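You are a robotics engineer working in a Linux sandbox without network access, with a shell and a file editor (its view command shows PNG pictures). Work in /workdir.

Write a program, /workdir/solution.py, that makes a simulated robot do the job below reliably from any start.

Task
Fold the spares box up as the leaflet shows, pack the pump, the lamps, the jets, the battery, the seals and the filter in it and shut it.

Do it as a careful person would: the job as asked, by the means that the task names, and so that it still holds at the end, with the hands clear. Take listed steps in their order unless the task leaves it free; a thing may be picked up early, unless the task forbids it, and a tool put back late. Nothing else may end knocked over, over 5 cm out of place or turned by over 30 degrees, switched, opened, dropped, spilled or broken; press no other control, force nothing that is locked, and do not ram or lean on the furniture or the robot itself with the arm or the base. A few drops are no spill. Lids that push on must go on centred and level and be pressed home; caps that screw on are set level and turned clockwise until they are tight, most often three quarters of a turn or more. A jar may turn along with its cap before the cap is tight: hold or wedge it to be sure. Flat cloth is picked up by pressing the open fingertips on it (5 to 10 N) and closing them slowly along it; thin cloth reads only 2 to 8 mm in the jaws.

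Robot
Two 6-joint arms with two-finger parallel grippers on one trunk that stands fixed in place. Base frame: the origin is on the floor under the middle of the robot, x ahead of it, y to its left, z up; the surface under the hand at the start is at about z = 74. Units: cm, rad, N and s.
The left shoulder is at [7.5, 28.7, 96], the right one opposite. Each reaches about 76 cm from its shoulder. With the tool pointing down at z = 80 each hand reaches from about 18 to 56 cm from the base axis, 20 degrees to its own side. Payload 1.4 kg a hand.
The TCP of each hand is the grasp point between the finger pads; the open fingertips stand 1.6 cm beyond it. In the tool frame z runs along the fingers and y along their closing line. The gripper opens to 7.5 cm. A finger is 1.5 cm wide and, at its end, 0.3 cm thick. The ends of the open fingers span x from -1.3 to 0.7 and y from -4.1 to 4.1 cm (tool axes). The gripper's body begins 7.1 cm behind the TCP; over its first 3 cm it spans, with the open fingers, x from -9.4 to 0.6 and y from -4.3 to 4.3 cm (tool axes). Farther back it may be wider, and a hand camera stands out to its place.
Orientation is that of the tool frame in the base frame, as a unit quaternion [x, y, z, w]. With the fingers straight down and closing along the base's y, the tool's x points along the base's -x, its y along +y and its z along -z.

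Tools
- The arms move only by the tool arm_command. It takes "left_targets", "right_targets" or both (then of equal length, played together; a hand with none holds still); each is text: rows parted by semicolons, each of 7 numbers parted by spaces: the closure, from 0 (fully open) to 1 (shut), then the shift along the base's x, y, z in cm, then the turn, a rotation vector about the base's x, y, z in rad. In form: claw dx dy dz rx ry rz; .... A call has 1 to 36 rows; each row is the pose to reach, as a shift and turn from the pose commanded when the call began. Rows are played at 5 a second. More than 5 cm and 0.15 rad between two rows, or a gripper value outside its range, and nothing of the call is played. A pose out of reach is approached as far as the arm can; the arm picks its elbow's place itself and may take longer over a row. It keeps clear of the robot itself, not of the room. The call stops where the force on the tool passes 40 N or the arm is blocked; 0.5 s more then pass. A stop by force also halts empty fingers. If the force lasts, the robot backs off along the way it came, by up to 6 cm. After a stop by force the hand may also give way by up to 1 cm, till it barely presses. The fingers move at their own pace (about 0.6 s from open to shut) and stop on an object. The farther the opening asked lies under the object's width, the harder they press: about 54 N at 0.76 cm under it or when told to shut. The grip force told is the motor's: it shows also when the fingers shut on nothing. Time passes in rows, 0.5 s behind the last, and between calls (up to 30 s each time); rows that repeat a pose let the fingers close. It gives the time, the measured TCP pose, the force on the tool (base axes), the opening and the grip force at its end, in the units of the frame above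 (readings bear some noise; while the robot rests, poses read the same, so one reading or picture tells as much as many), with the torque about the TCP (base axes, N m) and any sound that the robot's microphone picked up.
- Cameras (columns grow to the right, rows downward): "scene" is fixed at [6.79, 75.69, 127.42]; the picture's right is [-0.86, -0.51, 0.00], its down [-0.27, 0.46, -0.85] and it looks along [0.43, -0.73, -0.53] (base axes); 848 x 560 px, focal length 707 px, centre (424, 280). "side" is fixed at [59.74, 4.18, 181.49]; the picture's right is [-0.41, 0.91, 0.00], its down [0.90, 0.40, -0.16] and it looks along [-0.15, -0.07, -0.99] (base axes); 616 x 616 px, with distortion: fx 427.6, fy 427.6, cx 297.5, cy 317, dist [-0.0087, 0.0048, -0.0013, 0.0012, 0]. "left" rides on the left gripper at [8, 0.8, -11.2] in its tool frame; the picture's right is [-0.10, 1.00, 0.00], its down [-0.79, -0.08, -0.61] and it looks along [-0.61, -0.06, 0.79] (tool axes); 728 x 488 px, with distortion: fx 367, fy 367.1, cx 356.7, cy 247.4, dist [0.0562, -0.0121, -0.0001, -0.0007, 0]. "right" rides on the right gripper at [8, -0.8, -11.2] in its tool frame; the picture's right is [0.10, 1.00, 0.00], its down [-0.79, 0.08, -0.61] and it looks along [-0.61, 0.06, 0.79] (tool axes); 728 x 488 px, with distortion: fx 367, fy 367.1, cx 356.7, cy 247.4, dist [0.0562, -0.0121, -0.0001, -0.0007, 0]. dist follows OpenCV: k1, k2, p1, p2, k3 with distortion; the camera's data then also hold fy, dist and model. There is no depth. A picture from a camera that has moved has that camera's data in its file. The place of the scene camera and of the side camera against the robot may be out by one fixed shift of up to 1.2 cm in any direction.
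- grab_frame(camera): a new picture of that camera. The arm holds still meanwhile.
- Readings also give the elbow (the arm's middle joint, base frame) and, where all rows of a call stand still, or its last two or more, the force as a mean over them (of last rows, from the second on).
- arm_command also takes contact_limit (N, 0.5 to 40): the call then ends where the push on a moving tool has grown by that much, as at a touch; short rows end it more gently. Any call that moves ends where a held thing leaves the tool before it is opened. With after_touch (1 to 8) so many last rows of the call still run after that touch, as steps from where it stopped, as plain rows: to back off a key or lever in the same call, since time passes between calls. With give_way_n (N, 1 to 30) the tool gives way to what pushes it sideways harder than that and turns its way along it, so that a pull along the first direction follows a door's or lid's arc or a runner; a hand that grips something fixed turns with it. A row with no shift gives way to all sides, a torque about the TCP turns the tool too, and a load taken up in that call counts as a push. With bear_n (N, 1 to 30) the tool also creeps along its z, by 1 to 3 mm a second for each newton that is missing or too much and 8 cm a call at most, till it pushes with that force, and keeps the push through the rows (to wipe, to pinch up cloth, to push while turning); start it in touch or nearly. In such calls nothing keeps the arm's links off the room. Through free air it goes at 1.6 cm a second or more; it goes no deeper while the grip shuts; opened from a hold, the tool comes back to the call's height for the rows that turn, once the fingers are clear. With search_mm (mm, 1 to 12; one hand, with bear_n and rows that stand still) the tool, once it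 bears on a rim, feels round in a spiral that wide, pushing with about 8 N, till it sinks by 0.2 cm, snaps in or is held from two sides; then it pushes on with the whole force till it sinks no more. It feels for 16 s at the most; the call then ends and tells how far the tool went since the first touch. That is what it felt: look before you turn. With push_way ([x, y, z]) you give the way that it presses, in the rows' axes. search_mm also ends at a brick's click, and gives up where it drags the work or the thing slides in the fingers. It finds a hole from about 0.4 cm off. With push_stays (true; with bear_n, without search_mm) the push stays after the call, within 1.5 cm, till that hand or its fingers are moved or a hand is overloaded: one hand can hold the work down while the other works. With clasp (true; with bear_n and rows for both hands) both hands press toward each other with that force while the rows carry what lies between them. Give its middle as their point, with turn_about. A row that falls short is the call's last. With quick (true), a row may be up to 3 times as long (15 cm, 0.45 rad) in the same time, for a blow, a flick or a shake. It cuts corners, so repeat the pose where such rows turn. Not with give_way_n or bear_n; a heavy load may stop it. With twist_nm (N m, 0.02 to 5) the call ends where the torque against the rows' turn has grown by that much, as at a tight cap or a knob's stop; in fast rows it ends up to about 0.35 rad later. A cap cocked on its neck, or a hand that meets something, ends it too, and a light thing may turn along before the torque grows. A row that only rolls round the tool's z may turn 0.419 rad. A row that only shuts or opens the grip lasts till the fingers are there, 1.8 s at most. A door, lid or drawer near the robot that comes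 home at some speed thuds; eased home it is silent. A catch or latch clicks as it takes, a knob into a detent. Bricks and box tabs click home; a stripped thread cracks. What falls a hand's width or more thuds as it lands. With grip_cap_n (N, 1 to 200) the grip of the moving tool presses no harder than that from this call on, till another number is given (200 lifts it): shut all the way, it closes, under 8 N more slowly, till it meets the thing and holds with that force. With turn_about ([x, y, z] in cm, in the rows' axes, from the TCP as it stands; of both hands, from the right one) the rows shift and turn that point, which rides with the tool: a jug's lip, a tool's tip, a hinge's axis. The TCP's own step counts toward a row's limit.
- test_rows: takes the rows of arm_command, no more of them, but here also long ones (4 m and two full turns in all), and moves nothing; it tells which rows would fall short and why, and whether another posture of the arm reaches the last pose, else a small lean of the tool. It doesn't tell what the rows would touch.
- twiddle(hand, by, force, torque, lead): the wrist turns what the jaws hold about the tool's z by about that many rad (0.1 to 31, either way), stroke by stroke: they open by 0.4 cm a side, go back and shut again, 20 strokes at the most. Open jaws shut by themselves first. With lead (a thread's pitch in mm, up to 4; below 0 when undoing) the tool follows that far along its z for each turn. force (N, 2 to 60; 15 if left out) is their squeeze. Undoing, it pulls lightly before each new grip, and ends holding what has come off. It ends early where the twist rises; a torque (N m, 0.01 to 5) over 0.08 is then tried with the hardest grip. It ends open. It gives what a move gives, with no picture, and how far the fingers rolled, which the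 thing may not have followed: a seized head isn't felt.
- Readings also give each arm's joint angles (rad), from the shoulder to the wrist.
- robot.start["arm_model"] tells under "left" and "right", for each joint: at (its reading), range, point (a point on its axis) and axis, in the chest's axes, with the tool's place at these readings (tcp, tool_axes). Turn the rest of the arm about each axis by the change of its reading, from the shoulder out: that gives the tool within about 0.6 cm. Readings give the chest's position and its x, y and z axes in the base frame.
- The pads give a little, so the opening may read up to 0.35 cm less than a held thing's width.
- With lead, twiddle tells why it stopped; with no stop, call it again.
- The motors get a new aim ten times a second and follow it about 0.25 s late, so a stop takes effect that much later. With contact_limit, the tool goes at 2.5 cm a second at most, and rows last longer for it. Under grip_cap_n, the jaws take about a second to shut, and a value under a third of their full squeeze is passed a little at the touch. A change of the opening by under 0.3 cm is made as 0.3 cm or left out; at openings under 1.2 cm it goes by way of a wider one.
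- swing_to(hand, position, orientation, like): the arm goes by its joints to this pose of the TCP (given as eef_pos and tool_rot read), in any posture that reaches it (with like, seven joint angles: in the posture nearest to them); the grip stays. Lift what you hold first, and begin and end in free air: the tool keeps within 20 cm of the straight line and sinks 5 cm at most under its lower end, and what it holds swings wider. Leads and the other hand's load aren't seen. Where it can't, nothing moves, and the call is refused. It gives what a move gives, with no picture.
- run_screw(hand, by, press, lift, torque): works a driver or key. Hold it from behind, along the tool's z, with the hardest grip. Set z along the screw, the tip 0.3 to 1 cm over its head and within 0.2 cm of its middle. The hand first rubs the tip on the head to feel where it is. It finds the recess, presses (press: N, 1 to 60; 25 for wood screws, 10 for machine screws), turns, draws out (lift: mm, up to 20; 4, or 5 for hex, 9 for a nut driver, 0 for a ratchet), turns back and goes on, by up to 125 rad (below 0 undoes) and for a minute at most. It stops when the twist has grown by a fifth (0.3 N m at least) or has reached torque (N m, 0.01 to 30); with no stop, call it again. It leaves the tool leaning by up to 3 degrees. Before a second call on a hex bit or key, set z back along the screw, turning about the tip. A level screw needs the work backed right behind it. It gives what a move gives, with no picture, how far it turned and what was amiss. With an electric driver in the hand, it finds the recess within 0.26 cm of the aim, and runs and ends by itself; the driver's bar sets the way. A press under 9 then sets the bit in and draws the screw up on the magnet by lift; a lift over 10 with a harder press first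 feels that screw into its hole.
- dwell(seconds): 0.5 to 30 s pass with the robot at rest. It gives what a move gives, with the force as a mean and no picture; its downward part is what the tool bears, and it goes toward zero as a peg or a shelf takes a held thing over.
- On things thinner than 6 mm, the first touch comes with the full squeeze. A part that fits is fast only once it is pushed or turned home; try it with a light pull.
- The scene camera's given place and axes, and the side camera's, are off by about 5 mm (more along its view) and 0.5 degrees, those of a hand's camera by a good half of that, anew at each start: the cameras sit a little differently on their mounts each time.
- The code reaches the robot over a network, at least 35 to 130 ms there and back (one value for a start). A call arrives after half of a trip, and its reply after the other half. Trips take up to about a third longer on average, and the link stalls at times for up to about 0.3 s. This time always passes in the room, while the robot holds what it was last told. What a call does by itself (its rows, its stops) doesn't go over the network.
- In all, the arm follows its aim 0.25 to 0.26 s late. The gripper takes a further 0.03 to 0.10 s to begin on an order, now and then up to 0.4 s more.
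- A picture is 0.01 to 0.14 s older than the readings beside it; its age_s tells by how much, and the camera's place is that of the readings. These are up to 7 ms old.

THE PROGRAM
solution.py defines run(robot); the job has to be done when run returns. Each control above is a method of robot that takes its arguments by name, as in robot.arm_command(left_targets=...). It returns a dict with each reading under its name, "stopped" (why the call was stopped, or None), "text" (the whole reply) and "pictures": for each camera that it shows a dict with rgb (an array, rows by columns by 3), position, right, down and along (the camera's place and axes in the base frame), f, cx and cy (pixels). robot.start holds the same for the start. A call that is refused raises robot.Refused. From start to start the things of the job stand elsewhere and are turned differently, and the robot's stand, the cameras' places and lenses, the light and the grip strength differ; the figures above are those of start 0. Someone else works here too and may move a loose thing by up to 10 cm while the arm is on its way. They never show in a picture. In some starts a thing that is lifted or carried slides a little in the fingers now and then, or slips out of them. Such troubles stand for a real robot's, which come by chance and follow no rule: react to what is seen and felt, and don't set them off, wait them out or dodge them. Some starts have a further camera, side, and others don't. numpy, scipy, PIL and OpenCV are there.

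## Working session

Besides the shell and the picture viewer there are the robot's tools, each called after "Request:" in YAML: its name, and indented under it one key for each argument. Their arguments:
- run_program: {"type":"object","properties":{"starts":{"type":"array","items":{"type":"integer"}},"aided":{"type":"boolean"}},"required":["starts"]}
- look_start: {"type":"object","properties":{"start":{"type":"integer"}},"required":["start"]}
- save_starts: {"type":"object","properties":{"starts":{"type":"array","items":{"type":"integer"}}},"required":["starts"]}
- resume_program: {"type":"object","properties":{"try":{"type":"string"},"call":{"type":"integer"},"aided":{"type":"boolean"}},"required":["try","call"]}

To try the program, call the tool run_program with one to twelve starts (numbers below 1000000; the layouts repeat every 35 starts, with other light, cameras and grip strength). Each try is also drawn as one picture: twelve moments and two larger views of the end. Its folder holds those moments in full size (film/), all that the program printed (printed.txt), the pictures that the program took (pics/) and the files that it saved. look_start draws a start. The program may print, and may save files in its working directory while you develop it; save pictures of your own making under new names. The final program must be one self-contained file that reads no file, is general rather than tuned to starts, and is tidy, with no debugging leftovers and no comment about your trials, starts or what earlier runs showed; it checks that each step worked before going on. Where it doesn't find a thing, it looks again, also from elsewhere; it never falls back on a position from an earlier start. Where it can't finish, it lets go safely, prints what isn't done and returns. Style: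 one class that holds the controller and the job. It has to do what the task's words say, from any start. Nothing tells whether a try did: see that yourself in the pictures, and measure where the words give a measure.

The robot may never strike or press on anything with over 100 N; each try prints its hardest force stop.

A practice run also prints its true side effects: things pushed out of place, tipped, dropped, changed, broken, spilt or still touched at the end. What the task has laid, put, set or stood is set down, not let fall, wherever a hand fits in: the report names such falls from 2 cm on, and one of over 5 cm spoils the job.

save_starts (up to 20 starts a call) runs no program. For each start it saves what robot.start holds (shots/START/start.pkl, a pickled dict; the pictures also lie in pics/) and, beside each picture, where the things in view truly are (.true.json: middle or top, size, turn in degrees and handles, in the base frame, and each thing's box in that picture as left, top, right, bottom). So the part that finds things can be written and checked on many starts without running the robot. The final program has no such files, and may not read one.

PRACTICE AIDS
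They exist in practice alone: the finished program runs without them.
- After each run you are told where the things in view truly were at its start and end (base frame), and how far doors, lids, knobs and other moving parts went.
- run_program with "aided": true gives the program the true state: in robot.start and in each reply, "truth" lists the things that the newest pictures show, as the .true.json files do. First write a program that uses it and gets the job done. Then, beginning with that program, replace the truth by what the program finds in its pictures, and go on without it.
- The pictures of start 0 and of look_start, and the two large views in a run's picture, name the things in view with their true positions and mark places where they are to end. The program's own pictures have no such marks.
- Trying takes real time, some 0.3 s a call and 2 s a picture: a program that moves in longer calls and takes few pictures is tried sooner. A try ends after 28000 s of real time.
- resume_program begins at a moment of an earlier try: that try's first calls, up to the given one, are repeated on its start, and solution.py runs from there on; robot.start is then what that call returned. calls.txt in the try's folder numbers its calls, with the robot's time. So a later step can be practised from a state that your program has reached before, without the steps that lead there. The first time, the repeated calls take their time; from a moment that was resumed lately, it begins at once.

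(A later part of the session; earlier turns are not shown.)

```bash
cd /workdir; ls -la . src tools runs
```

```text
.:
total 48
drwxr-xr-x  9 agent agent 4096 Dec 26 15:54 .
drwxr-xr-x 22 root  root  4096 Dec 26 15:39 ..
drwxr-xr-x  2 agent agent 4096 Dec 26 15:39 pics
drwxr-xr-x  8 agent agent 4096 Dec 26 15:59 runs
drwxr-xr-x 42 agent agent 4096 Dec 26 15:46 shots
-rw-r--r--  1 agent agent 6951 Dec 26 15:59 solution.py
drwxr-xr-x  2 agent agent 4096 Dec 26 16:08 src
drwxr-xr-x  3 agent agent 4096 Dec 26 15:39 start0
drwxr-xr-x  2 agent agent 4096 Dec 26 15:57 tmp
drwxr-xr-x  2 agent agent 4096 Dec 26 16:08 tools

runs:
total 32
drwxr-xr-x 8 agent agent 4096 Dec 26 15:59 .
drwxr-xr-x 9 agent agent 4096 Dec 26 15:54 ..
drwxr-xr-x 4 agent agent 4096 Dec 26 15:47 003_start0
drwxr-xr-x 4 agent agent 4096 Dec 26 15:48 004_start16
drwxr-xr-x 4 agent agent 4096 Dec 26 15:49 005_start0
drwxr-xr-x 4 agent agent 4096 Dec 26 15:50 006_start16
drwxr-xr-x 4 agent agent 4096 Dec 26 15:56 007_start1
drwxr-xr-x 4 agent agent 4096 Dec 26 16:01 008_start1

src:
total 64
drwxr-xr-x 2 agent agent  4096 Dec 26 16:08 .
drwxr-xr-x 9 agent agent  4096 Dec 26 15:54 ..
-rw-r--r-- 1 agent agent  8153 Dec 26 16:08 a_head.py
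-rw-r--r-- 1 agent agent  7976 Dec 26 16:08 b_arm.py
-rw-r--r-- 1 agent agent  2620 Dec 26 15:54 base0.py
-rw-r--r-- 1 agent agent  5883 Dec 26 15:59 base1.py
-rw-r--r-- 1 agent agent 16441 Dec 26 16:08 c_see.py
-rw-r--r-- 1 agent agent  1573 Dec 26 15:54 e1.py
-rw-r--r-- 1 agent agent  1068 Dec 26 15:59 e2.py

tools:
total 32
drwxr-xr-x 2 agent agent 4096 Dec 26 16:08 .
drwxr-xr-x 9 agent agent 4096 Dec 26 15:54 ..
-rw-r--r-- 1 agent agent 1920 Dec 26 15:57 calib1.py
-rw-r--r-- 1 agent agent 1524 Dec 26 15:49 cam.py
-rw-r--r-- 1 agent agent 3765 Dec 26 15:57 flatfit.py
-rw-r--r-- 1 agent agent 1697 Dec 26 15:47 kin.py
-rw-r--r-- 1 agent agent  830 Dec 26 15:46 montage.py
-rw-r--r-- 1 agent agent 1139 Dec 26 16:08 t1.py
```

```bash
cd /workdir; cat src/a_head.py src/b_arm.py
```

```text
"""Fold the spares box as its leaflet shows, pack the six cartons in it and shut it.

Lengths are in cm, angles in degrees unless they are joint angles, poses are 4 x 4 matrices.
The box frame has its origin on the table under the middle of the box's floor, X across the
blank and Y toward the lid.
"""
import cv2
import numpy as np
from scipy.ndimage import gaussian_filter, map_coordinates
from scipy.optimize import least_squares
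from scipy.spatial.transform import Rotation

HANDS = ("left", "right")
JOINTS = [0, 1, 3, 4, 5, 6]
TABLE = 74.0
CARD = 0.3
OPENING = 7.5
DOWN = np.diag([-1.0, 1.0, -1.0])
TIP = np.array([0.0, 0.0, 1.5])


def _symmetric(half):
    return half + [(-x, y) for x, y in reversed(half)]


def _blank():
    """name: (parent, a point of the crease, the crease's axis, the flat outline)"""
    panels = {
        "floor": (None, (0, 0), (1, 0), _symmetric([(10.15, -8.15), (10.15, 8.15)])),
        "front": ("floor", (0, -8.15), (-1, 0), _symmetric([(10.3, -13.47), (10.3, -8.15)])),
        "top": ("front", (0, -13.47), (-1, 0), _symmetric([(9.9, -14.15), (9.9, -13.47)])),
        "inner": ("top", (0, -14.15), (-1, 0), _symmetric([(9.66, -19.15), (9.88, -14.15)])),
        "back": ("floor", (0, 8.15), (1, 0), _symmetric([(10.15, 8.15), (10.15, 13.46)])),
        "lid": ("back", (0, 13.46), (1, 0), _symmetric([(9.75, 13.46), (9.75, 28.76)])),
        "flap": ("lid", (0, 28.76), (1, 0), _symmetric([(9.24, 28.76), (8.1, 33.2)])),
    }
    ear = [(10.47, 7.83), (15.27, 7.83), (15.27, 11.85), (14.27, 13.72), (10.47, 13.72)]
    wing = [(9.75, 14.1), (10.6, 14.2), (11.5, 14.75), (12.45, 16.0), (13.45, 17.55),
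            (14.2, 19.0), (14.2, 26.5), (9.75, 28.2)]
    side = [(10.15, -7.83), (15.45, -7.83), (15.45, 7.83), (10.15, 7.83)]
    for s in (1, -1):
        panels["side", s] = ("floor", (s * 10.15, 0), (0, -s), [(s * x, y) for x, y in side])
        panels["wing", s] = ("lid", (s * 9.75, 0), (0, -s), [(s * x, y) for x, y in wing])
        for name, e in (("front ear", -1), ("back ear", 1)):
            panels[name, s] = (("side", s), (0, e * 7.83), (e, 0), [(s * x, e * y) for x, y in ear])
    return panels


PANELS = _blank()
CREASES = [name for name in PANELS if name != "floor"]


class Unfinished(Exception):
    """A step could not be done."""


def unit(v):
    return np.asarray(v, float) / np.linalg.norm(v)


def spin(vector):
    """The rotation matrix of a rotation vector in rad."""
    angle = np.linalg.norm(vector)
    if angle < 1e-12:
        return np.eye(3)
    x, y, z = np.asarray(vector) / angle
    k = np.array([[0, -z, y], [z, 0, -x], [-y, x, 0]])
    return np.eye(3) + np.sin(angle) * k + (1 - np.cos(angle)) * k @ k


def rot(axis, degrees):
    return spin(np.eye(3)["xyz".index(axis)] * np.radians(degrees))


def turn_of(matrix):
    return Rotation.from_matrix(matrix[:3, :3]).as_rotvec()


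def pose(position=(0, 0, 0), rotation=np.eye(3), point=(0, 0, 0)):
    """The pose with this rotation that puts its own point at position."""
    result = np.eye(4)
    result[:3, :3] = rotation
    result[:3, 3] = np.asarray(position, float) - rotation @ np.asarray(point, float)
    return result


def about(centre, step):
    """A shift step[:3] and a turn step[3:] about centre."""
    return pose(centre + np.asarray(step[:3]), spin(step[3:]), centre)


def apply(frame, points):
    return np.asarray(points, float) @ frame[:3, :3].T + frame[:3, 3]


def inverse(frame):
    return pose((0, 0, 0), frame[:3, :3].T, frame[:3, 3])


def gap(a, b):
    """The shift and turn that lead from pose b to pose a."""
    return np.r_[a[:3, 3] - b[:3, 3], turn_of(a[:3, :3] @ b[:3, :3].T)]


def blend(a, b, share):
    step = gap(b, a) * share
    return pose(a[:3, 3] + step[:3], spin(step[3:]) @ a[:3, :3])


def wrap(degrees, period=360.0):
    return (degrees + period / 2) % period - period / 2


def heading(frame):
    return np.degrees(np.arctan2(frame[1, 0], frame[0, 0]))


def cuboid(xs, ys, zs):
    return np.array([(x, y, z) for x in xs for y in ys for z in zs], float)


def gripper_parts(width):
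    """Convex lumps of the gripper in the tool frame."""
    parts = [cuboid((-9.5, 0.7), (-4.4, 4.4), (-7.9, -5.6)), cuboid((-7.3, -1.5), (-2.9, 2.9), (-20, -7.9))]
    for s in (1, -1):
        def slab(x, thick, z):
            return cuboid((x, 0.65), (s * width / 2, s * (width / 2 + thick)), (z,))
        parts.append(np.vstack([slab(-0.8, 0.3, 1.6), slab(-3.4, 0.85, -1.0)]))
        parts.append(np.vstack([slab(-3.4, 0.85, -1.0), slab(-6.3, 1.8, -3.5)]))
        parts.append(np.vstack([slab(-6.3, 1.8, -3.5), slab(-9.6, 2.5, -4.8), slab(-9.6, 2.5, -6.0)]))
    return parts + [cuboid((-2, 9.5), (-1.6, 1.6), (-12.7, -9.7))]


def panel_frames(box, folds):
    """Where each panel's flat outline is carried by the creases."""
    frames = {}
    for name, (parent, point, axis, _) in PANELS.items():
        if parent is None:
            frames[name] = box
        else:
            turn = np.radians(folds[name]) * np.array([*axis, 0.0])
            frames[name] = frames[parent] @ about(np.array([*point, CARD / 2]), np.r_[0, 0, 0, turn])
    return frames


def within(outline, points, margin=0.0):
    """Which points lie in a convex outline that is grown by margin."""
    corners = np.asarray(outline, float)
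    along = np.roll(corners, -1, 0) - corners
    normals = np.c_[along[:, 1], -along[:, 0]] / np.linalg.norm(along, axis=1)[:, None]
    normals *= np.sign(((corners - corners.mean(0)) * normals).sum(1))[:, None]
    return (points[..., :2] @ normals.T - (corners * normals).sum(1) < margin).all(-1)


def project(view, points):
    x, y, z = np.moveaxis(apply(inverse(view["pose"]), points), -1, 0)
    z = np.maximum(z, 0.05)
    x, y = x / z, y / z
    k1, k2, p1, p2, k3 = view["dist"]
    r2 = np.minimum(x * x + y * y, 3.0)
    gain = 1 + r2 * (k1 + r2 * (k2 + r2 * k3))
    x, y = (x * gain + 2 * p1 * x * y + p2 * (r2 + 2 * x * x),
            y * gain + 2 * p2 * x * y + p1 * (r2 + 2 * y * y))
    return np.stack([view["fx"] * x + view["cx"], view["fy"] * y + view["cy"]], -1)


def sample(image, pixels, outside=0.0):
    return map_coordinates(image, [pixels[..., 1], pixels[..., 0]], order=1, cval=outside)


def peak(scores, offsets):
    """The place and height of each row's maximum, between the samples."""
    rows = np.arange(len(scores))
    best = np.clip(scores.argmax(1), 1, scores.shape[1] - 2)
    a, b, c = scores[rows, best - 1], scores[rows, best], scores[rows, best + 1]
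    share = np.clip(0.5 * (a - c) / np.minimum(a - 2 * b + c, -1e-6), -1, 1)
    return offsets[best] + share * (offsets[1] - offsets[0]), b


def _edge_samples():
    """Points along the panels' borders: panel, place, outward normal, the crease that lies there."""
    rows = []
    for index, (name, (_, _, _, outline)) in enumerate(PANELS.items()):
        corners = np.array(outline, float)
        for a, b in zip(corners, np.roll(corners, -1, 0)):
            length = np.linalg.norm(b - a)
            if length < 1.0:
                continue
            normal = unit([b[1] - a[1], a[0] - b[0]])
            normal *= np.sign(normal @ (a - corners.mean(0)))
            crease = -1
            for k, other in enumerate(CREASES):
                parent, point, axis, _ = PANELS[other]
                off = [abs((c[0] - point[0]) * axis[1] - (c[1] - point[1]) * axis[0]) for c in (a, b)]
                if name in (other, parent) and max(off) < 0.05:
                    crease = k
            for share in np.linspace(0.35 / length, 1 - 0.35 / length, max(2, int(length / 0.6))):
                place = a + share * (b - a)
                tab = name == "inner" and normal[1] < -0.9
                if tab and min(abs(abs(place[0]) - 3.95), abs(abs(place[0]) - 7.25)) < 0.4:
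                    continue
                place[1] -= 0.28 * (tab and 4 < abs(place[0]) < 7.2)
                rows.append([index, *place, *normal, crease])
    for x in np.r_[np.arange(4.2, 7.1, 0.4), -np.arange(4.2, 7.1, 0.4)]:
        rows += [[0, x, -7.68, 0, 1, -2], [0, x, -7.22, 0, -1, -2]]
    return np.array(rows)


EDGES = _edge_samples()


class SparesBoxJob:
    """The controller of both arms, their cameras, and the job."""

    def __init__(self, robot):
        self.robot = robot
        self.reading = start = robot.start
        chest = pose(start["chest position"], Rotation.from_matrix(np.array(start["chest axes"]).T).as_matrix())
        self.chain, self.mount, self.command = {}, {}, {}
        for hand in HANDS:
            model = start["arm_model"][hand]
            axes = np.array(model["axis"])[JOINTS] @ chest[:3, :3].T
            self.chain[hand] = {
                "at": np.array(model["at"])[JOINTS],
                "range": np.array(model["range"])[JOINTS],
                "points": apply(chest, np.array(model["point"])[JOINTS]),
                "axes": axes / np.linalg.norm(axes, axis=1)[:, None],
                "tool": chest @ pose(model["tcp"], Rotation.from_matrix(np.array(model["tool_axes"]).T).as_matrix()),
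            }
            self.command[hand] = self.chain[hand]["tool"]
            self.mount[hand] = inverse(self.command[hand]) @ self.camera_pose(start["pictures"][hand])
        self.closure = {hand: 1 - start[hand + "_width"] / OPENING for hand in HANDS}
        self.fixed = [name for name in ("scene", "side") if name in start["pictures"]]
        self.arm_error = {hand: np.zeros(9) for hand in HANDS}
        self.lens_error = {name: np.eye(4) for name in (*HANDS, *self.fixed)}
        self.drift = {hand: np.eye(4) for hand in HANDS}
        self.box = np.eye(4)
        self.folds = dict.fromkeys(CREASES, 0.0)
        self.mirror = 1
        self.fore, self.aft = "right", "left"

    # ---------------------------------------------------------------- kinematics

    def forward(self, hand, joints):
        """The tool's pose, and a point and the axis of each joint."""
        chain, frame, points, axes = self.chain[hand], np.eye(4), [], []
        for point, axis, angle in zip(chain["points"], chain["axes"], joints - chain["at"]):
            points.append(apply(frame, point))
            axes.append(frame[:3, :3] @ axis)
            frame = frame @ pose(point, spin(axis * angle), point)
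        return frame @ chain["tool"], np.array(points), np.array(axes)

    def solve(self, hand, target, joints):
        """Joint angles for a pose, and by how much they miss it."""
        weights = np.array([1, 1, 1, 20, 20, 20.0])
        for _ in range(60):
            tool, points, axes = self.forward(hand, joints)
            miss = gap(target, tool) * weights
            if np.linalg.norm(miss) < 2e-3:
                break
            slope = np.vstack([np.cross(axes, tool[:3, 3] - points).T, axes.T]) * weights[:, None]
            step = np.linalg.solve(slope.T @ slope + 0.5 * np.eye(6), slope.T @ miss)
            before = joints
            joints = np.clip(joints + step / max(1.0, abs(step).max() / 0.3), *self.chain[hand]["range"].T)
            if abs(joints - before).max() < 1e-5:
                break
        return joints, np.linalg.norm(miss)

    def joint_error(self, hand, joints, error=None):
        """How far the links stand from the motors' readings: a fixed offset and a sag under their weight."""
        error = self.arm_error[hand] if error is None else error
        tool, points, axes = self.forward(hand, joints)
        masses = np.array([points[2], points[3], apply(tool, (-4, 0, -12))])
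        result = error[:6].copy()
        for k in (1, 2, 3):
            result[k] += error[5 + k] * np.cross(masses[k - 1:] - points[k], (0, 0, -0.01)).sum(0) @ axes[k]
        return result

    def joints(self, hand):
        return np.array(self.reading[hand + "_joint angles"])[JOINTS]

    def real(self, hand, joints=None):
        """Where the tool truly is at these readings."""
        joints = self.joints(hand) if joints is None else joints
        return self.drift[hand] @ self.forward(hand, joints + self.joint_error(hand, joints))[0]

    def aim(self, hand):
        """Where the tool would truly be if it kept to its command."""
        return self.real(hand, self.solve(hand, self.command[hand], self.joints(hand))[0])

    def motor_angles(self, hand, target, seed):
        """Readings at which the tool is truly at target, or None where that is not well within reach."""
        links, miss = self.solve(hand, inverse(self.drift[hand]) @ target, seed)
        joints = links - self.joint_error(hand, links - self.arm_error[hand][:6])
        low, high = self.chain[hand]["range"].T
        if miss > 0.05 or joints[2] < 0.42 or (joints < low + 0.02).any() or (joints > high - 0.02).any():
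            return None
        return joints

    def reaches(self, hand, target):
        return self.motor_angles(hand, target, np.array([0.3, 0.7, 1.4, 0.8, 1.57, 0.0])) is not None

    # ---------------------------------------------------------------- motion

    def rows(self, hand, path, step):
        """Commands and closures along a path of true poses; a number in it sets the closure."""
        here, joints, closure, rows = self.aim(hand), self.joints(hand), self.closure[hand], []
        for target in path:
            if np.isscalar(target):
                closure = target
                continue
            way = gap(target, here)
            count = int(np.ceil(max(1, np.linalg.norm(way[:3]) / step, np.linalg.norm(way[3:]) / min(0.125, 0.06 * step))))
            for k in range(1, count + 1):
                joints = self.motor_angles(hand, blend(here, target, k / count), joints)
                if joints is None:
                    raise Unfinished(f"the {hand} hand can't reach {np.round(target[:3, 3])}")
                rows.append((self.forward(hand, joints)[0], closure))
            here = target
        if not rows or np.isscalar(path[-1]):
            rows += [(rows[-1][0] if rows else self.command[hand], closure)] * 2
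        return rows

    def play(self, rows, **options):
        """Play rows of one hand or both; tells whether they were stopped."""
        length = max(map(len, rows.values()))
        rows = {hand: part + part[-1:] * (length - len(part)) for hand, part in rows.items()}
        for first in range(0, length, 36):
            texts = {}
            for hand, part in rows.items():
                texts[hand + "_targets"] = ";".join(
                    " ".join(f"{value:.4f}" for value in (np.clip(closure, 0, 1), *gap(target, self.command[hand])))
                    for target, closure in part[first:first + 36])
            self.reading = self.robot.arm_command(**texts, **options)
            for hand, part in rows.items():
                line = [self.command[hand]] + [target for target, _ in part[first:first + 36]]
                self.command[hand], self.closure[hand] = part[first:first + 36][-1]
                if self.reading["stopped"]:
                    tool = self.forward(hand, self.joints(hand))[0]
                    places = [blend(a, b, share) for a, b in zip(line, line[1:]) for share in np.linspace(0, 1, 11)]
                    self.command[hand] = min(places, key=lambda place: np.linalg.norm(gap(place, tool) * (1, 1, 1, 5, 5, 5)))
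            if self.reading["stopped"]:
                return True
        return False

    def move(self, hand, *path, step=3.5, **options):
        return self.play({hand: self.rows(hand, path, step)}, **options)

    def move_both(self, paths, step=3.5, **options):
        return self.play({hand: self.rows(hand, path, step) for hand, path in paths.items()}, **options)

    def shifted(self, target, shift):
        return pose(shift) @ target

    def settle(self, hand, target, tolerance=0.15, axes=(1, 1, 1)):
        """Make up for the joints' friction until the fingertips are at target."""
        for _ in range(3):
            miss = (apply(target, TIP) - apply(self.real(hand), TIP)) * axes
            if np.linalg.norm(miss) < tolerance or np.linalg.norm(miss) > 1.5:
                break
            self.move(hand, self.shifted(self.aim(hand), miss))
```

```bash
cd /workdir; cat src/c_see.py; cat tools/t1.py; cat solution.py | tail -80
```

```text
    # ---------------------------------------------------------------- pictures

    @staticmethod
    def camera_pose(picture):
        axes = np.array([picture["right"], picture["down"], picture["along"]], float).T
        return pose(picture["position"], Rotation.from_matrix(axes).as_matrix())

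    def view(self, camera, picture=None):
        """A new picture, with the camera's true pose and a mask of what the robot doesn't hide."""
        if picture is None:
            picture = self.robot.grab_frame(camera=camera)["pictures"][camera]
        rgb = np.asarray(picture["rgb"], np.float32)
        smooth = gaussian_filter(rgb, (0.7, 0.7, 0))
        view = {"camera": camera, "rgb": rgb, "fx": picture["f"], "fy": picture.get("fy", picture["f"]),
                "cx": picture["cx"], "cy": picture["cy"], "dist": picture.get("dist", np.zeros(5)),
                "warm": smooth[..., 0] - smooth[..., 2], "light": smooth.mean(2),
                "tint": np.log((smooth[..., 0] + 6) / (smooth[..., 2] + 6)), "told": self.camera_pose(picture)}
        if camera in HANDS:
            view["joints"] = self.solve(camera, view["told"] @ inverse(self.mount[camera]), self.joints(camera))[0]
        self.place(view)
        view["clear"] = self.unhidden(view)
        return view

    def place(self, view):
        camera = view["camera"]
        if camera in HANDS:
            view["pose"] = self.real(camera, view["joints"]) @ self.mount[camera] @ self.lens_error[camera]
        else:
            view["pose"] = view["told"] @ self.lens_error[camera]

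    def unhidden(self, view):
        lumps = [cuboid((-6, 16.6), (-41, 41), (84, 92))]
        for hand in HANDS:
            own = hand == view["camera"]
            joints = view["joints"] if own else self.joints(hand)
            parts = gripper_parts(self.reading[hand + "_width"])
            lumps += [apply(self.real(hand, joints), part) for part in (parts[:-1] if own else parts)]
            _, points, axes = self.forward(hand, joints)
            links = [*points[:5], points[4] + 6 * axes[4] * (1 if hand == "right" else -1)]
            ball = cuboid((-3, 3), (-3, 3), (-3, 3))
            lumps += [np.vstack([a + ball, b + ball]) for a, b in zip(links, links[1:]) if not own]
        hidden = np.zeros(view["light"].shape, np.uint8)
        for lump in lumps:
            points = (lump[:, None, None] + np.linspace(0, 1, 5)[:, None] * (lump[None] - lump[:, None])[:, :, None])
            points = points.reshape(-1, 3)
            points = points[apply(inverse(view["pose"]), points)[:, 2] > 1.0]
            if len(points) > 2:
                pixels = np.clip(project(view, points), -3000, 3000).astype(np.int32)
                cv2.fillConvexPoly(hidden, cv2.convexHull(pixels), 1)
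        hidden = cv2.dilate(hidden, np.ones((11, 11) if view["camera"] in HANDS else (5, 5)))
        return (hidden == 0).astype(np.float32)

    def fit_fingers(self, view):
        """Set a hand camera's place right by the outline of its open fingers."""
        hand = view["camera"]
        half = self.reading[hand + "_width"] / 2
        points, normals = [], []
        for s in (1, -1):
            for z in np.linspace(-4.9, 1.0, 24):
                thick = np.interp(z, (-5.3, -1.2, 0.0, 1.2), (2.45, 0.82, 0.56, 0.33))
                points.append((0.6, s * (half + thick), z))
                normals.append((0, s, 0.4 if z < -1.2 else 0.2))
            points += [(0.3, s * (half + 0.12), 1.58)] * 4
            normals += [(0.7, 0, 0.7)] * 4
        points, normals = np.array(points), np.array(normals)
        level = np.log(view["light"] + 10)

        def seen(step, places):
            return project({**view, "pose": self.mount[hand] @ about(np.zeros(3), step)}, places)

        step, spread = np.zeros(6), np.array([0.2, 0.2, 0.2, 0.004, 0.004, 0.004])
        for reach in (24, 14, 7, 4):
            pixels = seen(step, points)
            outward = seen(step, points + 0.05 * normals) - pixels
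            outward /= np.linalg.norm(outward, axis=1)[:, None]
            offsets = np.arange(-reach - 2, reach + 2.1, 0.5)
            line = pixels[:, None] + offsets[:, None] * outward[:, None]
            values = sample(view["light"], line)
            found, _ = peak(values[:, 4:] - values[:, :-4], offsets[2:-2])
            targets = pixels + found[:, None] * outward
            good = sample(level, targets + 3 * outward) - sample(level, targets - 3 * outward) > 0.4
            step = least_squares(lambda x: np.r_[((seen(x, points) - targets) * outward).sum(1)[good] / (reach / 4),
                                                 x / spread], step, loss="soft_l1", x_scale=spread).x
        self.lens_error[hand] = about(np.zeros(3), step)
        return good.sum()

    # ---------------------------------------------------------------- the box in pictures

    def covered(self, frames, eye, points, margin):
        """For each point: whether card lies before it, and whether its ray meets card at all."""
        before, met = np.zeros(len(points), bool), np.zeros(len(points), bool)
        for name, frame in frames.items():
            back = inverse(frame)
            start, ends = apply(back, eye), apply(back, points)
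            rise = ends[:, 2] - start[2]
            share = (CARD / 2 - start[2]) / np.where(abs(rise) < 1e-9, 1e-9, rise)
            hit = within(PANELS[name][3], start + share[:, None] * (ends - start), margin) & (share > 0)
            met |= hit
            before |= hit & ((1 - share) * np.linalg.norm(ends - start, axis=1) > 0.25)
        return before, met

    def outline(self, view, box, folds):
        """The edges of the box that this view should show."""
        frames = panel_frames(box, folds)
        stack = np.array(list(frames.values()))[EDGES[:, 0].astype(int)]
        eye = view["pose"][:3, 3]
        middle = np.einsum("nij,nj->ni", stack[:, :3], np.c_[EDGES[:, 1:3], np.tile((CARD / 2, 1), (len(EDGES), 1))])
        outward = np.einsum("nij,nj->ni", stack[:, :3, :2], EDGES[:, 3:5])
        rays = (eye - middle) / np.linalg.norm(eye - middle, axis=1)[:, None]
        facing = (rays * stack[:, :3, 2]).sum(1)
        crease = EDGES[:, 5].astype(int)
        bend = np.where(crease >= 0, np.array([folds[name] for name in CREASES])[crease], 0.0)
        points = middle + (np.sign(facing) * CARD / 2)[:, None] * stack[:, :3, 2]
        points -= (np.sign(facing) * CARD / 2 * np.tan(np.radians(np.clip(bend, 0, 100) / 2)))[:, None] * outward
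        pixels = project(view, points)
        along = project(view, points + 0.05 * np.cross(outward, stack[:, :3, 2])) - pixels
        normals = np.c_[along[:, 1], -along[:, 0]] / (np.linalg.norm(along, axis=1)[:, None] + 1e-9)
        normals *= np.sign((normals * (project(view, points + 0.05 * outward) - pixels)).sum(1))[:, None]
        keep = (abs(facing) > 0.13) & ((crease < 0) | (bend > 35)) & (sample(view["clear"], pixels) > 0.99)
        keep &= apply(inverse(view["pose"]), points)[:, 2] > 3
        keep[keep] = ~self.covered(frames, eye, points[keep], 0.1)[0]
        sideways = outward - (outward * rays).sum(1)[:, None] * rays
        beside = points + 0.55 * sideways / np.linalg.norm(sideways, axis=1)[:, None]
        free = ~self.covered(frames, eye, beside[keep], 0.0)[1] | (crease[keep] == -2)
        return {"panel": EDGES[keep, 0].astype(int), "local": np.einsum("nji,nj->ni", stack[keep, :3, :3], points[keep] - stack[keep, :3, 3]),
                "pixels": pixels[keep], "normals": normals[keep], "free": free, "cut": crease[keep] < 0,
                "slot": crease[keep] == -2}

    def edge_strength(self, view, edges, reach):
        """How much each place along the edges' normals looks like the end of a card face."""
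        offsets = np.arange(-reach - 3, reach + 3.1, 0.5)
        line = edges["pixels"][:, None] + offsets[:, None] * edges["normals"][:, None]
        warm, light, tint, clear = (sample(view[key], line) for key in ("warm", "light", "tint", "clear"))
        inner, outer = slice(4, -8), slice(8, -4)
        drop = (warm[:, inner] - warm[:, outer]) / (np.maximum(warm[:, :-12], 0) + 15)
        change = (light[:, inner] - light[:, outer]) / (light[:, :-12] + 15)
        shade = np.where(edges["cut"][:, None], np.maximum(change, -0.7 * change), abs(change))
        strength = np.where(edges["free"][:, None], drop, 2 * shade)
        strength *= (tint[:, :-12] > 0.22) & (clear[:, :-12] > 0.99) & (clear[:, 12:] > 0.99)
        return strength, offsets[6:-6]

    def fit_box(self, views, box, folds, box_spread, fold_spread, view_spread, reaches=(24, 14, 8, 5, 3)):
        """Fit the box's pose, its creases and the views' poses to the edges in the pictures.

        The spreads tell how far each may be off. Returns the box, the folds, the information
        matrix of all unknowns and the share of the expected edges that were found."""
        size = 6 + len(CREASES)
        spread = np.r_[box_spread, np.radians([fold_spread.get(name, 1.0) for name in CREASES]),
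                       np.concatenate([view_spread(view) for view in views])]
        carries = np.zeros((len(PANELS), len(CREASES)), bool)
        for index, name in enumerate(PANELS):
            while name != "floor":
                carries[index, CREASES.index(name)] = True
                name = PANELS[name][0]
        total, folds = np.zeros(len(spread)), dict(folds)
        for reach in reaches:
            found = []
            for view in views:
                edges = self.outline(view, box, folds)
                near = reach if view["camera"] in HANDS else max(2, round(reach / 3))
                strength, offsets = self.edge_strength(view, edges, near)
                offset, height = peak(np.minimum(strength, 0.6 + 0.1 * strength) * (1 - 0.3 * (offsets / near) ** 2), offsets)
                edges["targets"] = edges["pixels"] + offset[:, None] * edges["normals"]
                edges["trust"] = np.where(edges["free"], 1.0 * (height > 0.2), 0.35 * (height > 0.13))
                edges["trust"] *= ~edges["slot"] | (reach <= 5)
                edges["scale"] = max(0.6, near / 5)
                found.append(edges)
            for _ in range(3):
                frames = panel_frames(box, folds)
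                stack = np.array(list(frames.values()))
                pivots = np.array([apply(frames[name], (*PANELS[name][1], CARD / 2)) for name in CREASES])
                axes = np.array([frames[name][:3, :2] @ PANELS[name][2] for name in CREASES])
                normal, pull, hits, expected = np.diag(spread ** -2.0), total / spread ** 2, 0, 1
                for k, (view, edges) in enumerate(zip(views, found)):
                    frame = stack[edges["panel"]]
                    points = np.einsum("nij,nj->ni", frame[:, :3, :3], edges["local"]) + frame[:, :3, 3]
                    pixels = project(view, points)
                    miss = ((pixels - edges["targets"]) * edges["normals"]).sum(1)
                    grade = np.stack([((project(view, points + 0.01 * axis) - pixels) * edges["normals"]).sum(1) / 0.01
                                      for axis in np.eye(3)], 1)
                    slope = np.zeros((len(points), len(spread)))
                    slope[:, :6] = np.c_[grade, np.cross(points - box[:3, 3], grade)]
                    slope[:, 6:size] = (np.cross(axes, points[:, None] - pivots) * grade[:, None]).sum(2) * carries[edges["panel"]]
                    slope[:, size + 6 * k:size + 6 * k + 6] = -np.c_[grade, np.cross(points - self.pivot(view), grade)]
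                    weight = edges["trust"] / (1 + (miss / edges["scale"]) ** 2) / (2.5 * edges["scale"]) ** 2
                    normal += slope.T @ (slope * weight[:, None])
                    pull += slope.T @ (weight * miss)
                    hits += (edges["free"] & (edges["trust"] > 0) & (abs(miss) < 1.5)).sum()
                    expected += edges["free"].sum()
                step = -np.linalg.solve(normal, pull)
                total += step
                box = about(box[:3, 3], step[:6]) @ box
                folds = {name: folds[name] + np.degrees(step[6 + k]) for k, name in enumerate(CREASES)}
                for k, view in enumerate(views):
                    view["pose"] = about(self.pivot(view), step[size + 6 * k:size + 6 * k + 6]) @ view["pose"]
        return {"box": box, "folds": folds, "information": normal, "share": hits / expected, "hits": hits}

    def pivot(self, view):
        """The point about which a view's pose is least sure to turn: a hand's TCP, or the camera."""
        if view["camera"] in HANDS:
            return (view["pose"] @ inverse(self.mount[view["camera"]]))[:3, 3]
        return view["pose"][:3, 3]

    # ---------------------------------------------------------------- finding the blank, calibration

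    def top_view(self, view, key, grid):
        pixels = project(view, grid)
        seen = (sample(view["clear"], pixels) > 0.99) & (apply(inverse(view["pose"]), grid)[..., 2] > 1)
        return sample(view[key], pixels), seen

    def find_blank(self, views):
        """The flat blank's rough pose: its shape is slid and turned over the card-coloured places."""
        cell = 0.75
        xs, ys = np.arange(-15, 105, cell), np.arange(-75, 75, cell)
        grid = np.stack([*np.meshgrid(xs, ys, indexing="ij"), np.full((len(xs), len(ys)), TABLE + CARD)], -1)
        votes = np.zeros(grid.shape[:2], np.float32)
        for view in views:
            tint, seen = self.top_view(view, "tint", grid)
            votes += seen * np.clip((tint - 0.27) / 0.12, -1, 1) * (tint < 0.95)
        span = np.arange(-49, 50) * cell
        local = np.stack([*np.meshgrid(span, span, indexing="ij"), np.zeros((99, 99))], -1)
        best = (-np.inf, None)
        for yaw in range(0, 360, 3):
            points = local @ rot("z", yaw)
            shape = np.any([within(panel[3], points, 0.2) for panel in PANELS.values()], 0).astype(np.float32)
            scores = cv2.matchTemplate(votes, shape, cv2.TM_CCORR)
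            i, j = np.unravel_index(scores.argmax(), scores.shape)
            if scores[i, j] / shape.sum() > best[0]:
                best = (scores[i, j] / shape.sum(), pose((xs[i + 49], ys[j + 49], TABLE), rot("z", yaw)))
        return best[1] if best[0] > 0.35 else None

    def locate_view(self, view, box, spread):
        """A view's pose against the flat blank, with its information matrix."""
        view = dict(view)
        fit = self.fit_box([view], box, self.folds, np.full(6, 1e-5), dict.fromkeys(CREASES, 0.01),
                           lambda _: spread, reaches=(60, 45, 30, 20, 12, 7, 4, 3, 3))
        if fit["share"] < 0.55 or fit["hits"] < 50:
            return None
        return {**view, "in box": inverse(box) @ view["pose"], "information": fit["information"][-6:, -6:]}

    def calibrate(self, sightings):
        """Find the arms' and the fixed cameras' errors, and the blank's pose, from views of the blank."""
        spread = np.r_[5, 5, 0.2, np.tile(np.r_[np.full(6, 0.03), 0.02, 0.02, 0.03], 2),
                       np.tile([0.9, 0.9, 0.9, 0.008, 0.008, 0.008], len(self.fixed))]
        first = self.box
        for hand in HANDS:
            self.drift[hand] = np.eye(4)
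        roots = []
        for view in sightings:
            play = np.r_[np.full(3, 0.12), np.full(3, 0.004)] if view["camera"] in HANDS else np.full(6, 1e-4)
            roots.append(np.linalg.cholesky(np.linalg.inv(np.linalg.inv(view["information"]) + np.diag(play ** 2))).T)

        def residuals(x):
            self.box = about(first[:3, 3], np.r_[x[:2], 0, 0, 0, x[2]]) @ first
            for k, hand in enumerate(HANDS):
                self.arm_error[hand] = x[3 + 9 * k:12 + 9 * k]
            for k, camera in enumerate(self.fixed):
                self.lens_error[camera] = about(np.zeros(3), x[21 + 6 * k:27 + 6 * k])
            result = [x / spread]
            for view, root in zip(sightings, roots):
                self.place(view)
                measured = {**view, "pose": self.box @ view["in box"]}
                result.append(root @ np.r_[self.pivot(measured) - self.pivot(view), gap(measured["pose"], view["pose"])[3:]])
            return np.concatenate(result)

        best = least_squares(residuals, np.zeros(len(spread)), x_scale=spread, loss="soft_l1", f_scale=2.0, max_nfev=12)
        return residuals(best.x)[len(spread):].reshape(-1, 6)
import sys,time; sys.path.insert(0,'tools')
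from cam import start,truth,pickle,glob
exec(''.join(open(f).read() for f in ['src/a_head.py','src/b_arm.py','src/c_see.py']))
np.set_printoptions(precision=2,suppress=True,linewidth=170)
class R:
    def __init__(s,st): s.start=st
if __name__=='__main__':
  s=start(1);J=SparesBoxJob(R(s))
  t=time.time();V=[J.view(c,s['pictures'][c]) for c in s['pictures']];print(time.time()-t)
  J.box=J.find_blank(V);print(J.box[:3,3],heading(J.box),time.time()-t)
  log=pickle.load(open('runs/007_start1/log.pkl','rb'));S=[]
  for tag,cam,c,r,tr in log:
    J.reading=r
    if cam in HANDS and r[cam+'_width']>7:
        v=J.view(cam,c);n=J.fit_fingers(v);g=gap(J.lens_error[cam],np.eye(4));print(cam,n,J.mount[cam][:3,:3]@g[:3],np.degrees(g[3:]))
  for tag,cam,c,r,tr in log:
    J.reading=r;v=J.view(cam,c);t=time.time()
    a=J.locate_view(v,J.box,np.array([1,1,1,.05,.05,.05]))
    print(cam,a is not None,round(time.time()-t,2),end='; ')
    if a:S.append(a)
  t=time.time();print(J.calibrate(S).std(1),time.time()-t)
  print(J.box[:3,3],heading(J.box),{h:np.degrees(J.arm_error[h]) for h in HANDS})
        p,R=s.pose(h);c,C=s.cmd[h]
        say(tag,h[0],'t',s.r['t'],'p',p,'err',p-c,np.degrees(rv(R@C.T)),'F',s.r[h+'_contact_force'],'M',s.r[h+'_moment'],'w',s.r[h+'_width'],s.r['stopped'] or '')
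    def swing(s,h,p,R):
        try:
            s.r=s.robot.swing_to(hand=h,position=[float(x) for x in p],orientation=[float(x) for x in Rot.from_matrix(R).as_quat()])
            s.cmd[h]=(np.array(p,float),R);return True
        except s.robot.Refused as e:
            say('refused',h,p,e);return False
    def rows(s,h,path,step,turn):
        p,R=s.cmd[h];out=[];g=s.grip[h]
        for w in path:
            q=np.array(w[0],float) if w[0] is not None else p;Q=w[1] if len(w)>1 and w[1] is not None else R
            if len(w)>2: g=w[2]
            v=rv(Q@R.T);n=int(max(1,np.ceil(np.linalg.norm(q-p)/step),np.ceil(np.linalg.norm(v)/turn)))
            for k in range(1,n+1): out.append((p+(q-p)*k/n,ex(v*k/n)@R,g))
            p,R=q,Q
        return out
    def move(s,h,path,step=3,turn=0.12,**kw):
        rows=s.rows(h,path,step,turn)
        while rows:
            part,rows=rows[:36],rows[36:]
            p0,R0=s.cmd[h]
            txt=';'.join(' '.join('%.4f'%x for x in [min(1,max(0,g)),*(p-p0),*rv(R@R0.T)]) for p,R,g in part)
            s.r=s.robot.arm_command(**{h+'_targets':txt},**kw)
            s.cmd[h]=part[-1][:2];s.grip[h]=part[-1][2]
            if s.r['stopped']:
                s.cmd[h]=s.pose(h);return s.r['stopped']
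    def pic(s,cam,tag=''):
        r=s.robot.grab_frame(camera=cam)
        s.log.append((tag,cam,r['pictures'][cam],{k:v for k,v in s.r.items() if k not in('pictures','text')},r.get('truth')))
        return r
    def angles(s,r):
        return {t['name'][11:]:t['now'] for t in r.get('truth',[]) if 'now' in t}
    def save(s): pickle.dump(s.log,open('log.pkl','wb'))

class C(B):
    def __init__(s,robot,dq,o,yaw,model=None):
        s.robot=robot;s.r=robot.start;s.dq={h:np.radians(v) for h,v in dq.items()}
        m=model or s.r['arm_model']
        s.arm={h:Arm(m[h]) for h in dq};s.o=np.array(o,float);s.Z=Rz(yaw)
        s.cmd={h:s.pose(h) for h in dq};s.grip={h:1-s.r[h+'_width']/7.5 for h in s.cmd};s.log=[]
    def q(s,h): return np.array(s.r[h+'_joint angles'])[IDX]
    def conv(s,h,p,R):
        q,e=s.arm[h].ik(s.o+s.Z@np.array(p,float),s.Z@R,s.q(h))
        if e>0.05: say('IK short',h,p,e,q)
        return s.arm[h].fk(q-s.dq[h])
    def true(s,h,cmd=False):
        q=s.arm[h].ik(*s.cmd[h],s.q(h))[0] if cmd else s.q(h)
        p,R=s.arm[h].fk(q+s.dq[h]);return s.Z.T@(p-s.o),s.Z.T@R
    def go(s,h,path,pt=(0,0,1.6),**kw):
        pt=np.array(pt,float);s.pt=pt
        return s.move(h,[(*s.conv(h,np.array(w[0])-w[1]@pt,w[1]),*w[2:]) for w in path],**kw)
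    def at(s,h,pt=None,cmd=False):
        p,R=s.true(h,cmd);return p+R@(s.pt if pt is None else pt)
    def tell(s,h,tag='',names=()):
        a=s.angles(s.r);b=[t for t in s.r['truth'] if t['name']=='spares box']
        say(tag,h[0],'t',s.r['t'],'at',s.at(h),'cmd-at',s.at(h,cmd=True)-s.at(h),'F',s.Z.T@s.r[h+'_contact_force'],{k:v for k,v in a.items() if abs(v)>0.5 or k in names},(b[0]['centre'],b[0]['yaw'],b[0]['tilt']) if b else '',(s.r['stopped'] or '')[:40], [l for l in s.r['text'].split('\n') if 'sound' in l or 'click' in l or 'hear' in l] or '')
DQ1={'right':[0.88,-1.7,3.07,-3.84,1.02,0.99],'left':[-0.84,1.29,-0.54,0.75,-0.25,1.58]}
def run(robot):
    b=C(robot,DQ1,[43.8,-1.6,74],-2)
    RL=Rz(-70)@Ry(-30)@D
    b.go('left',[([-2,8,12],RL,1),([0,5,2],RL,1)]);b.tell('left')
    b.go('left',[([0,5,-1],RL,1)],step=0.5,contact_limit=3);b.tell('left','touch')
    p=b.at('left');b.go('left',[(p+[0,0,-2],RL,1)],step=0.5);b.tell('left','press')
    h='right';Y=-4
    RR=Ry(8)@Rz(90)@Ry(-35)@D
    pt=(0,-3.75,1.6)
    say(RR)
    b.go(h,[([16,Y-8,12],RR,0),([16.8,Y,3],RR,0)],pt);b.tell(h);b.pic(h);b.pic('scene')
    b.go(h,[([16.8,Y,-1],RR)],pt,step=0.5,contact_limit=2);b.tell(h,'touch')
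    z=b.at(h)[2]-0.1
    for x in [16,15.5,15,14.5,14]:
        b.go(h,[([x,Y,z],RR)],pt,step=0.3);b.tell(h,'in')
    for a in [5,10,15,20,30,45,60,75,90,100,110,120]:
        r=4.0;t=np.radians(a)
        b.go(h,[([10.15+r*np.cos(t),Y,z+r*np.sin(t)*1.1],RR)],pt,step=0.3);b.tell(h,'a%d'%a)
        if a in(20,90,120): b.pic(h);b.tell(h,'pic')
    b.go(h,[([13,Y,4],RR),([14,Y,9],RR)],pt,step=1);b.tell(h,'off');b.pic(h);b.pic('scene');b.tell(h)
    b.r=robot.dwell(seconds=10);b.pic(h);b.tell(h)
    b.save()
```

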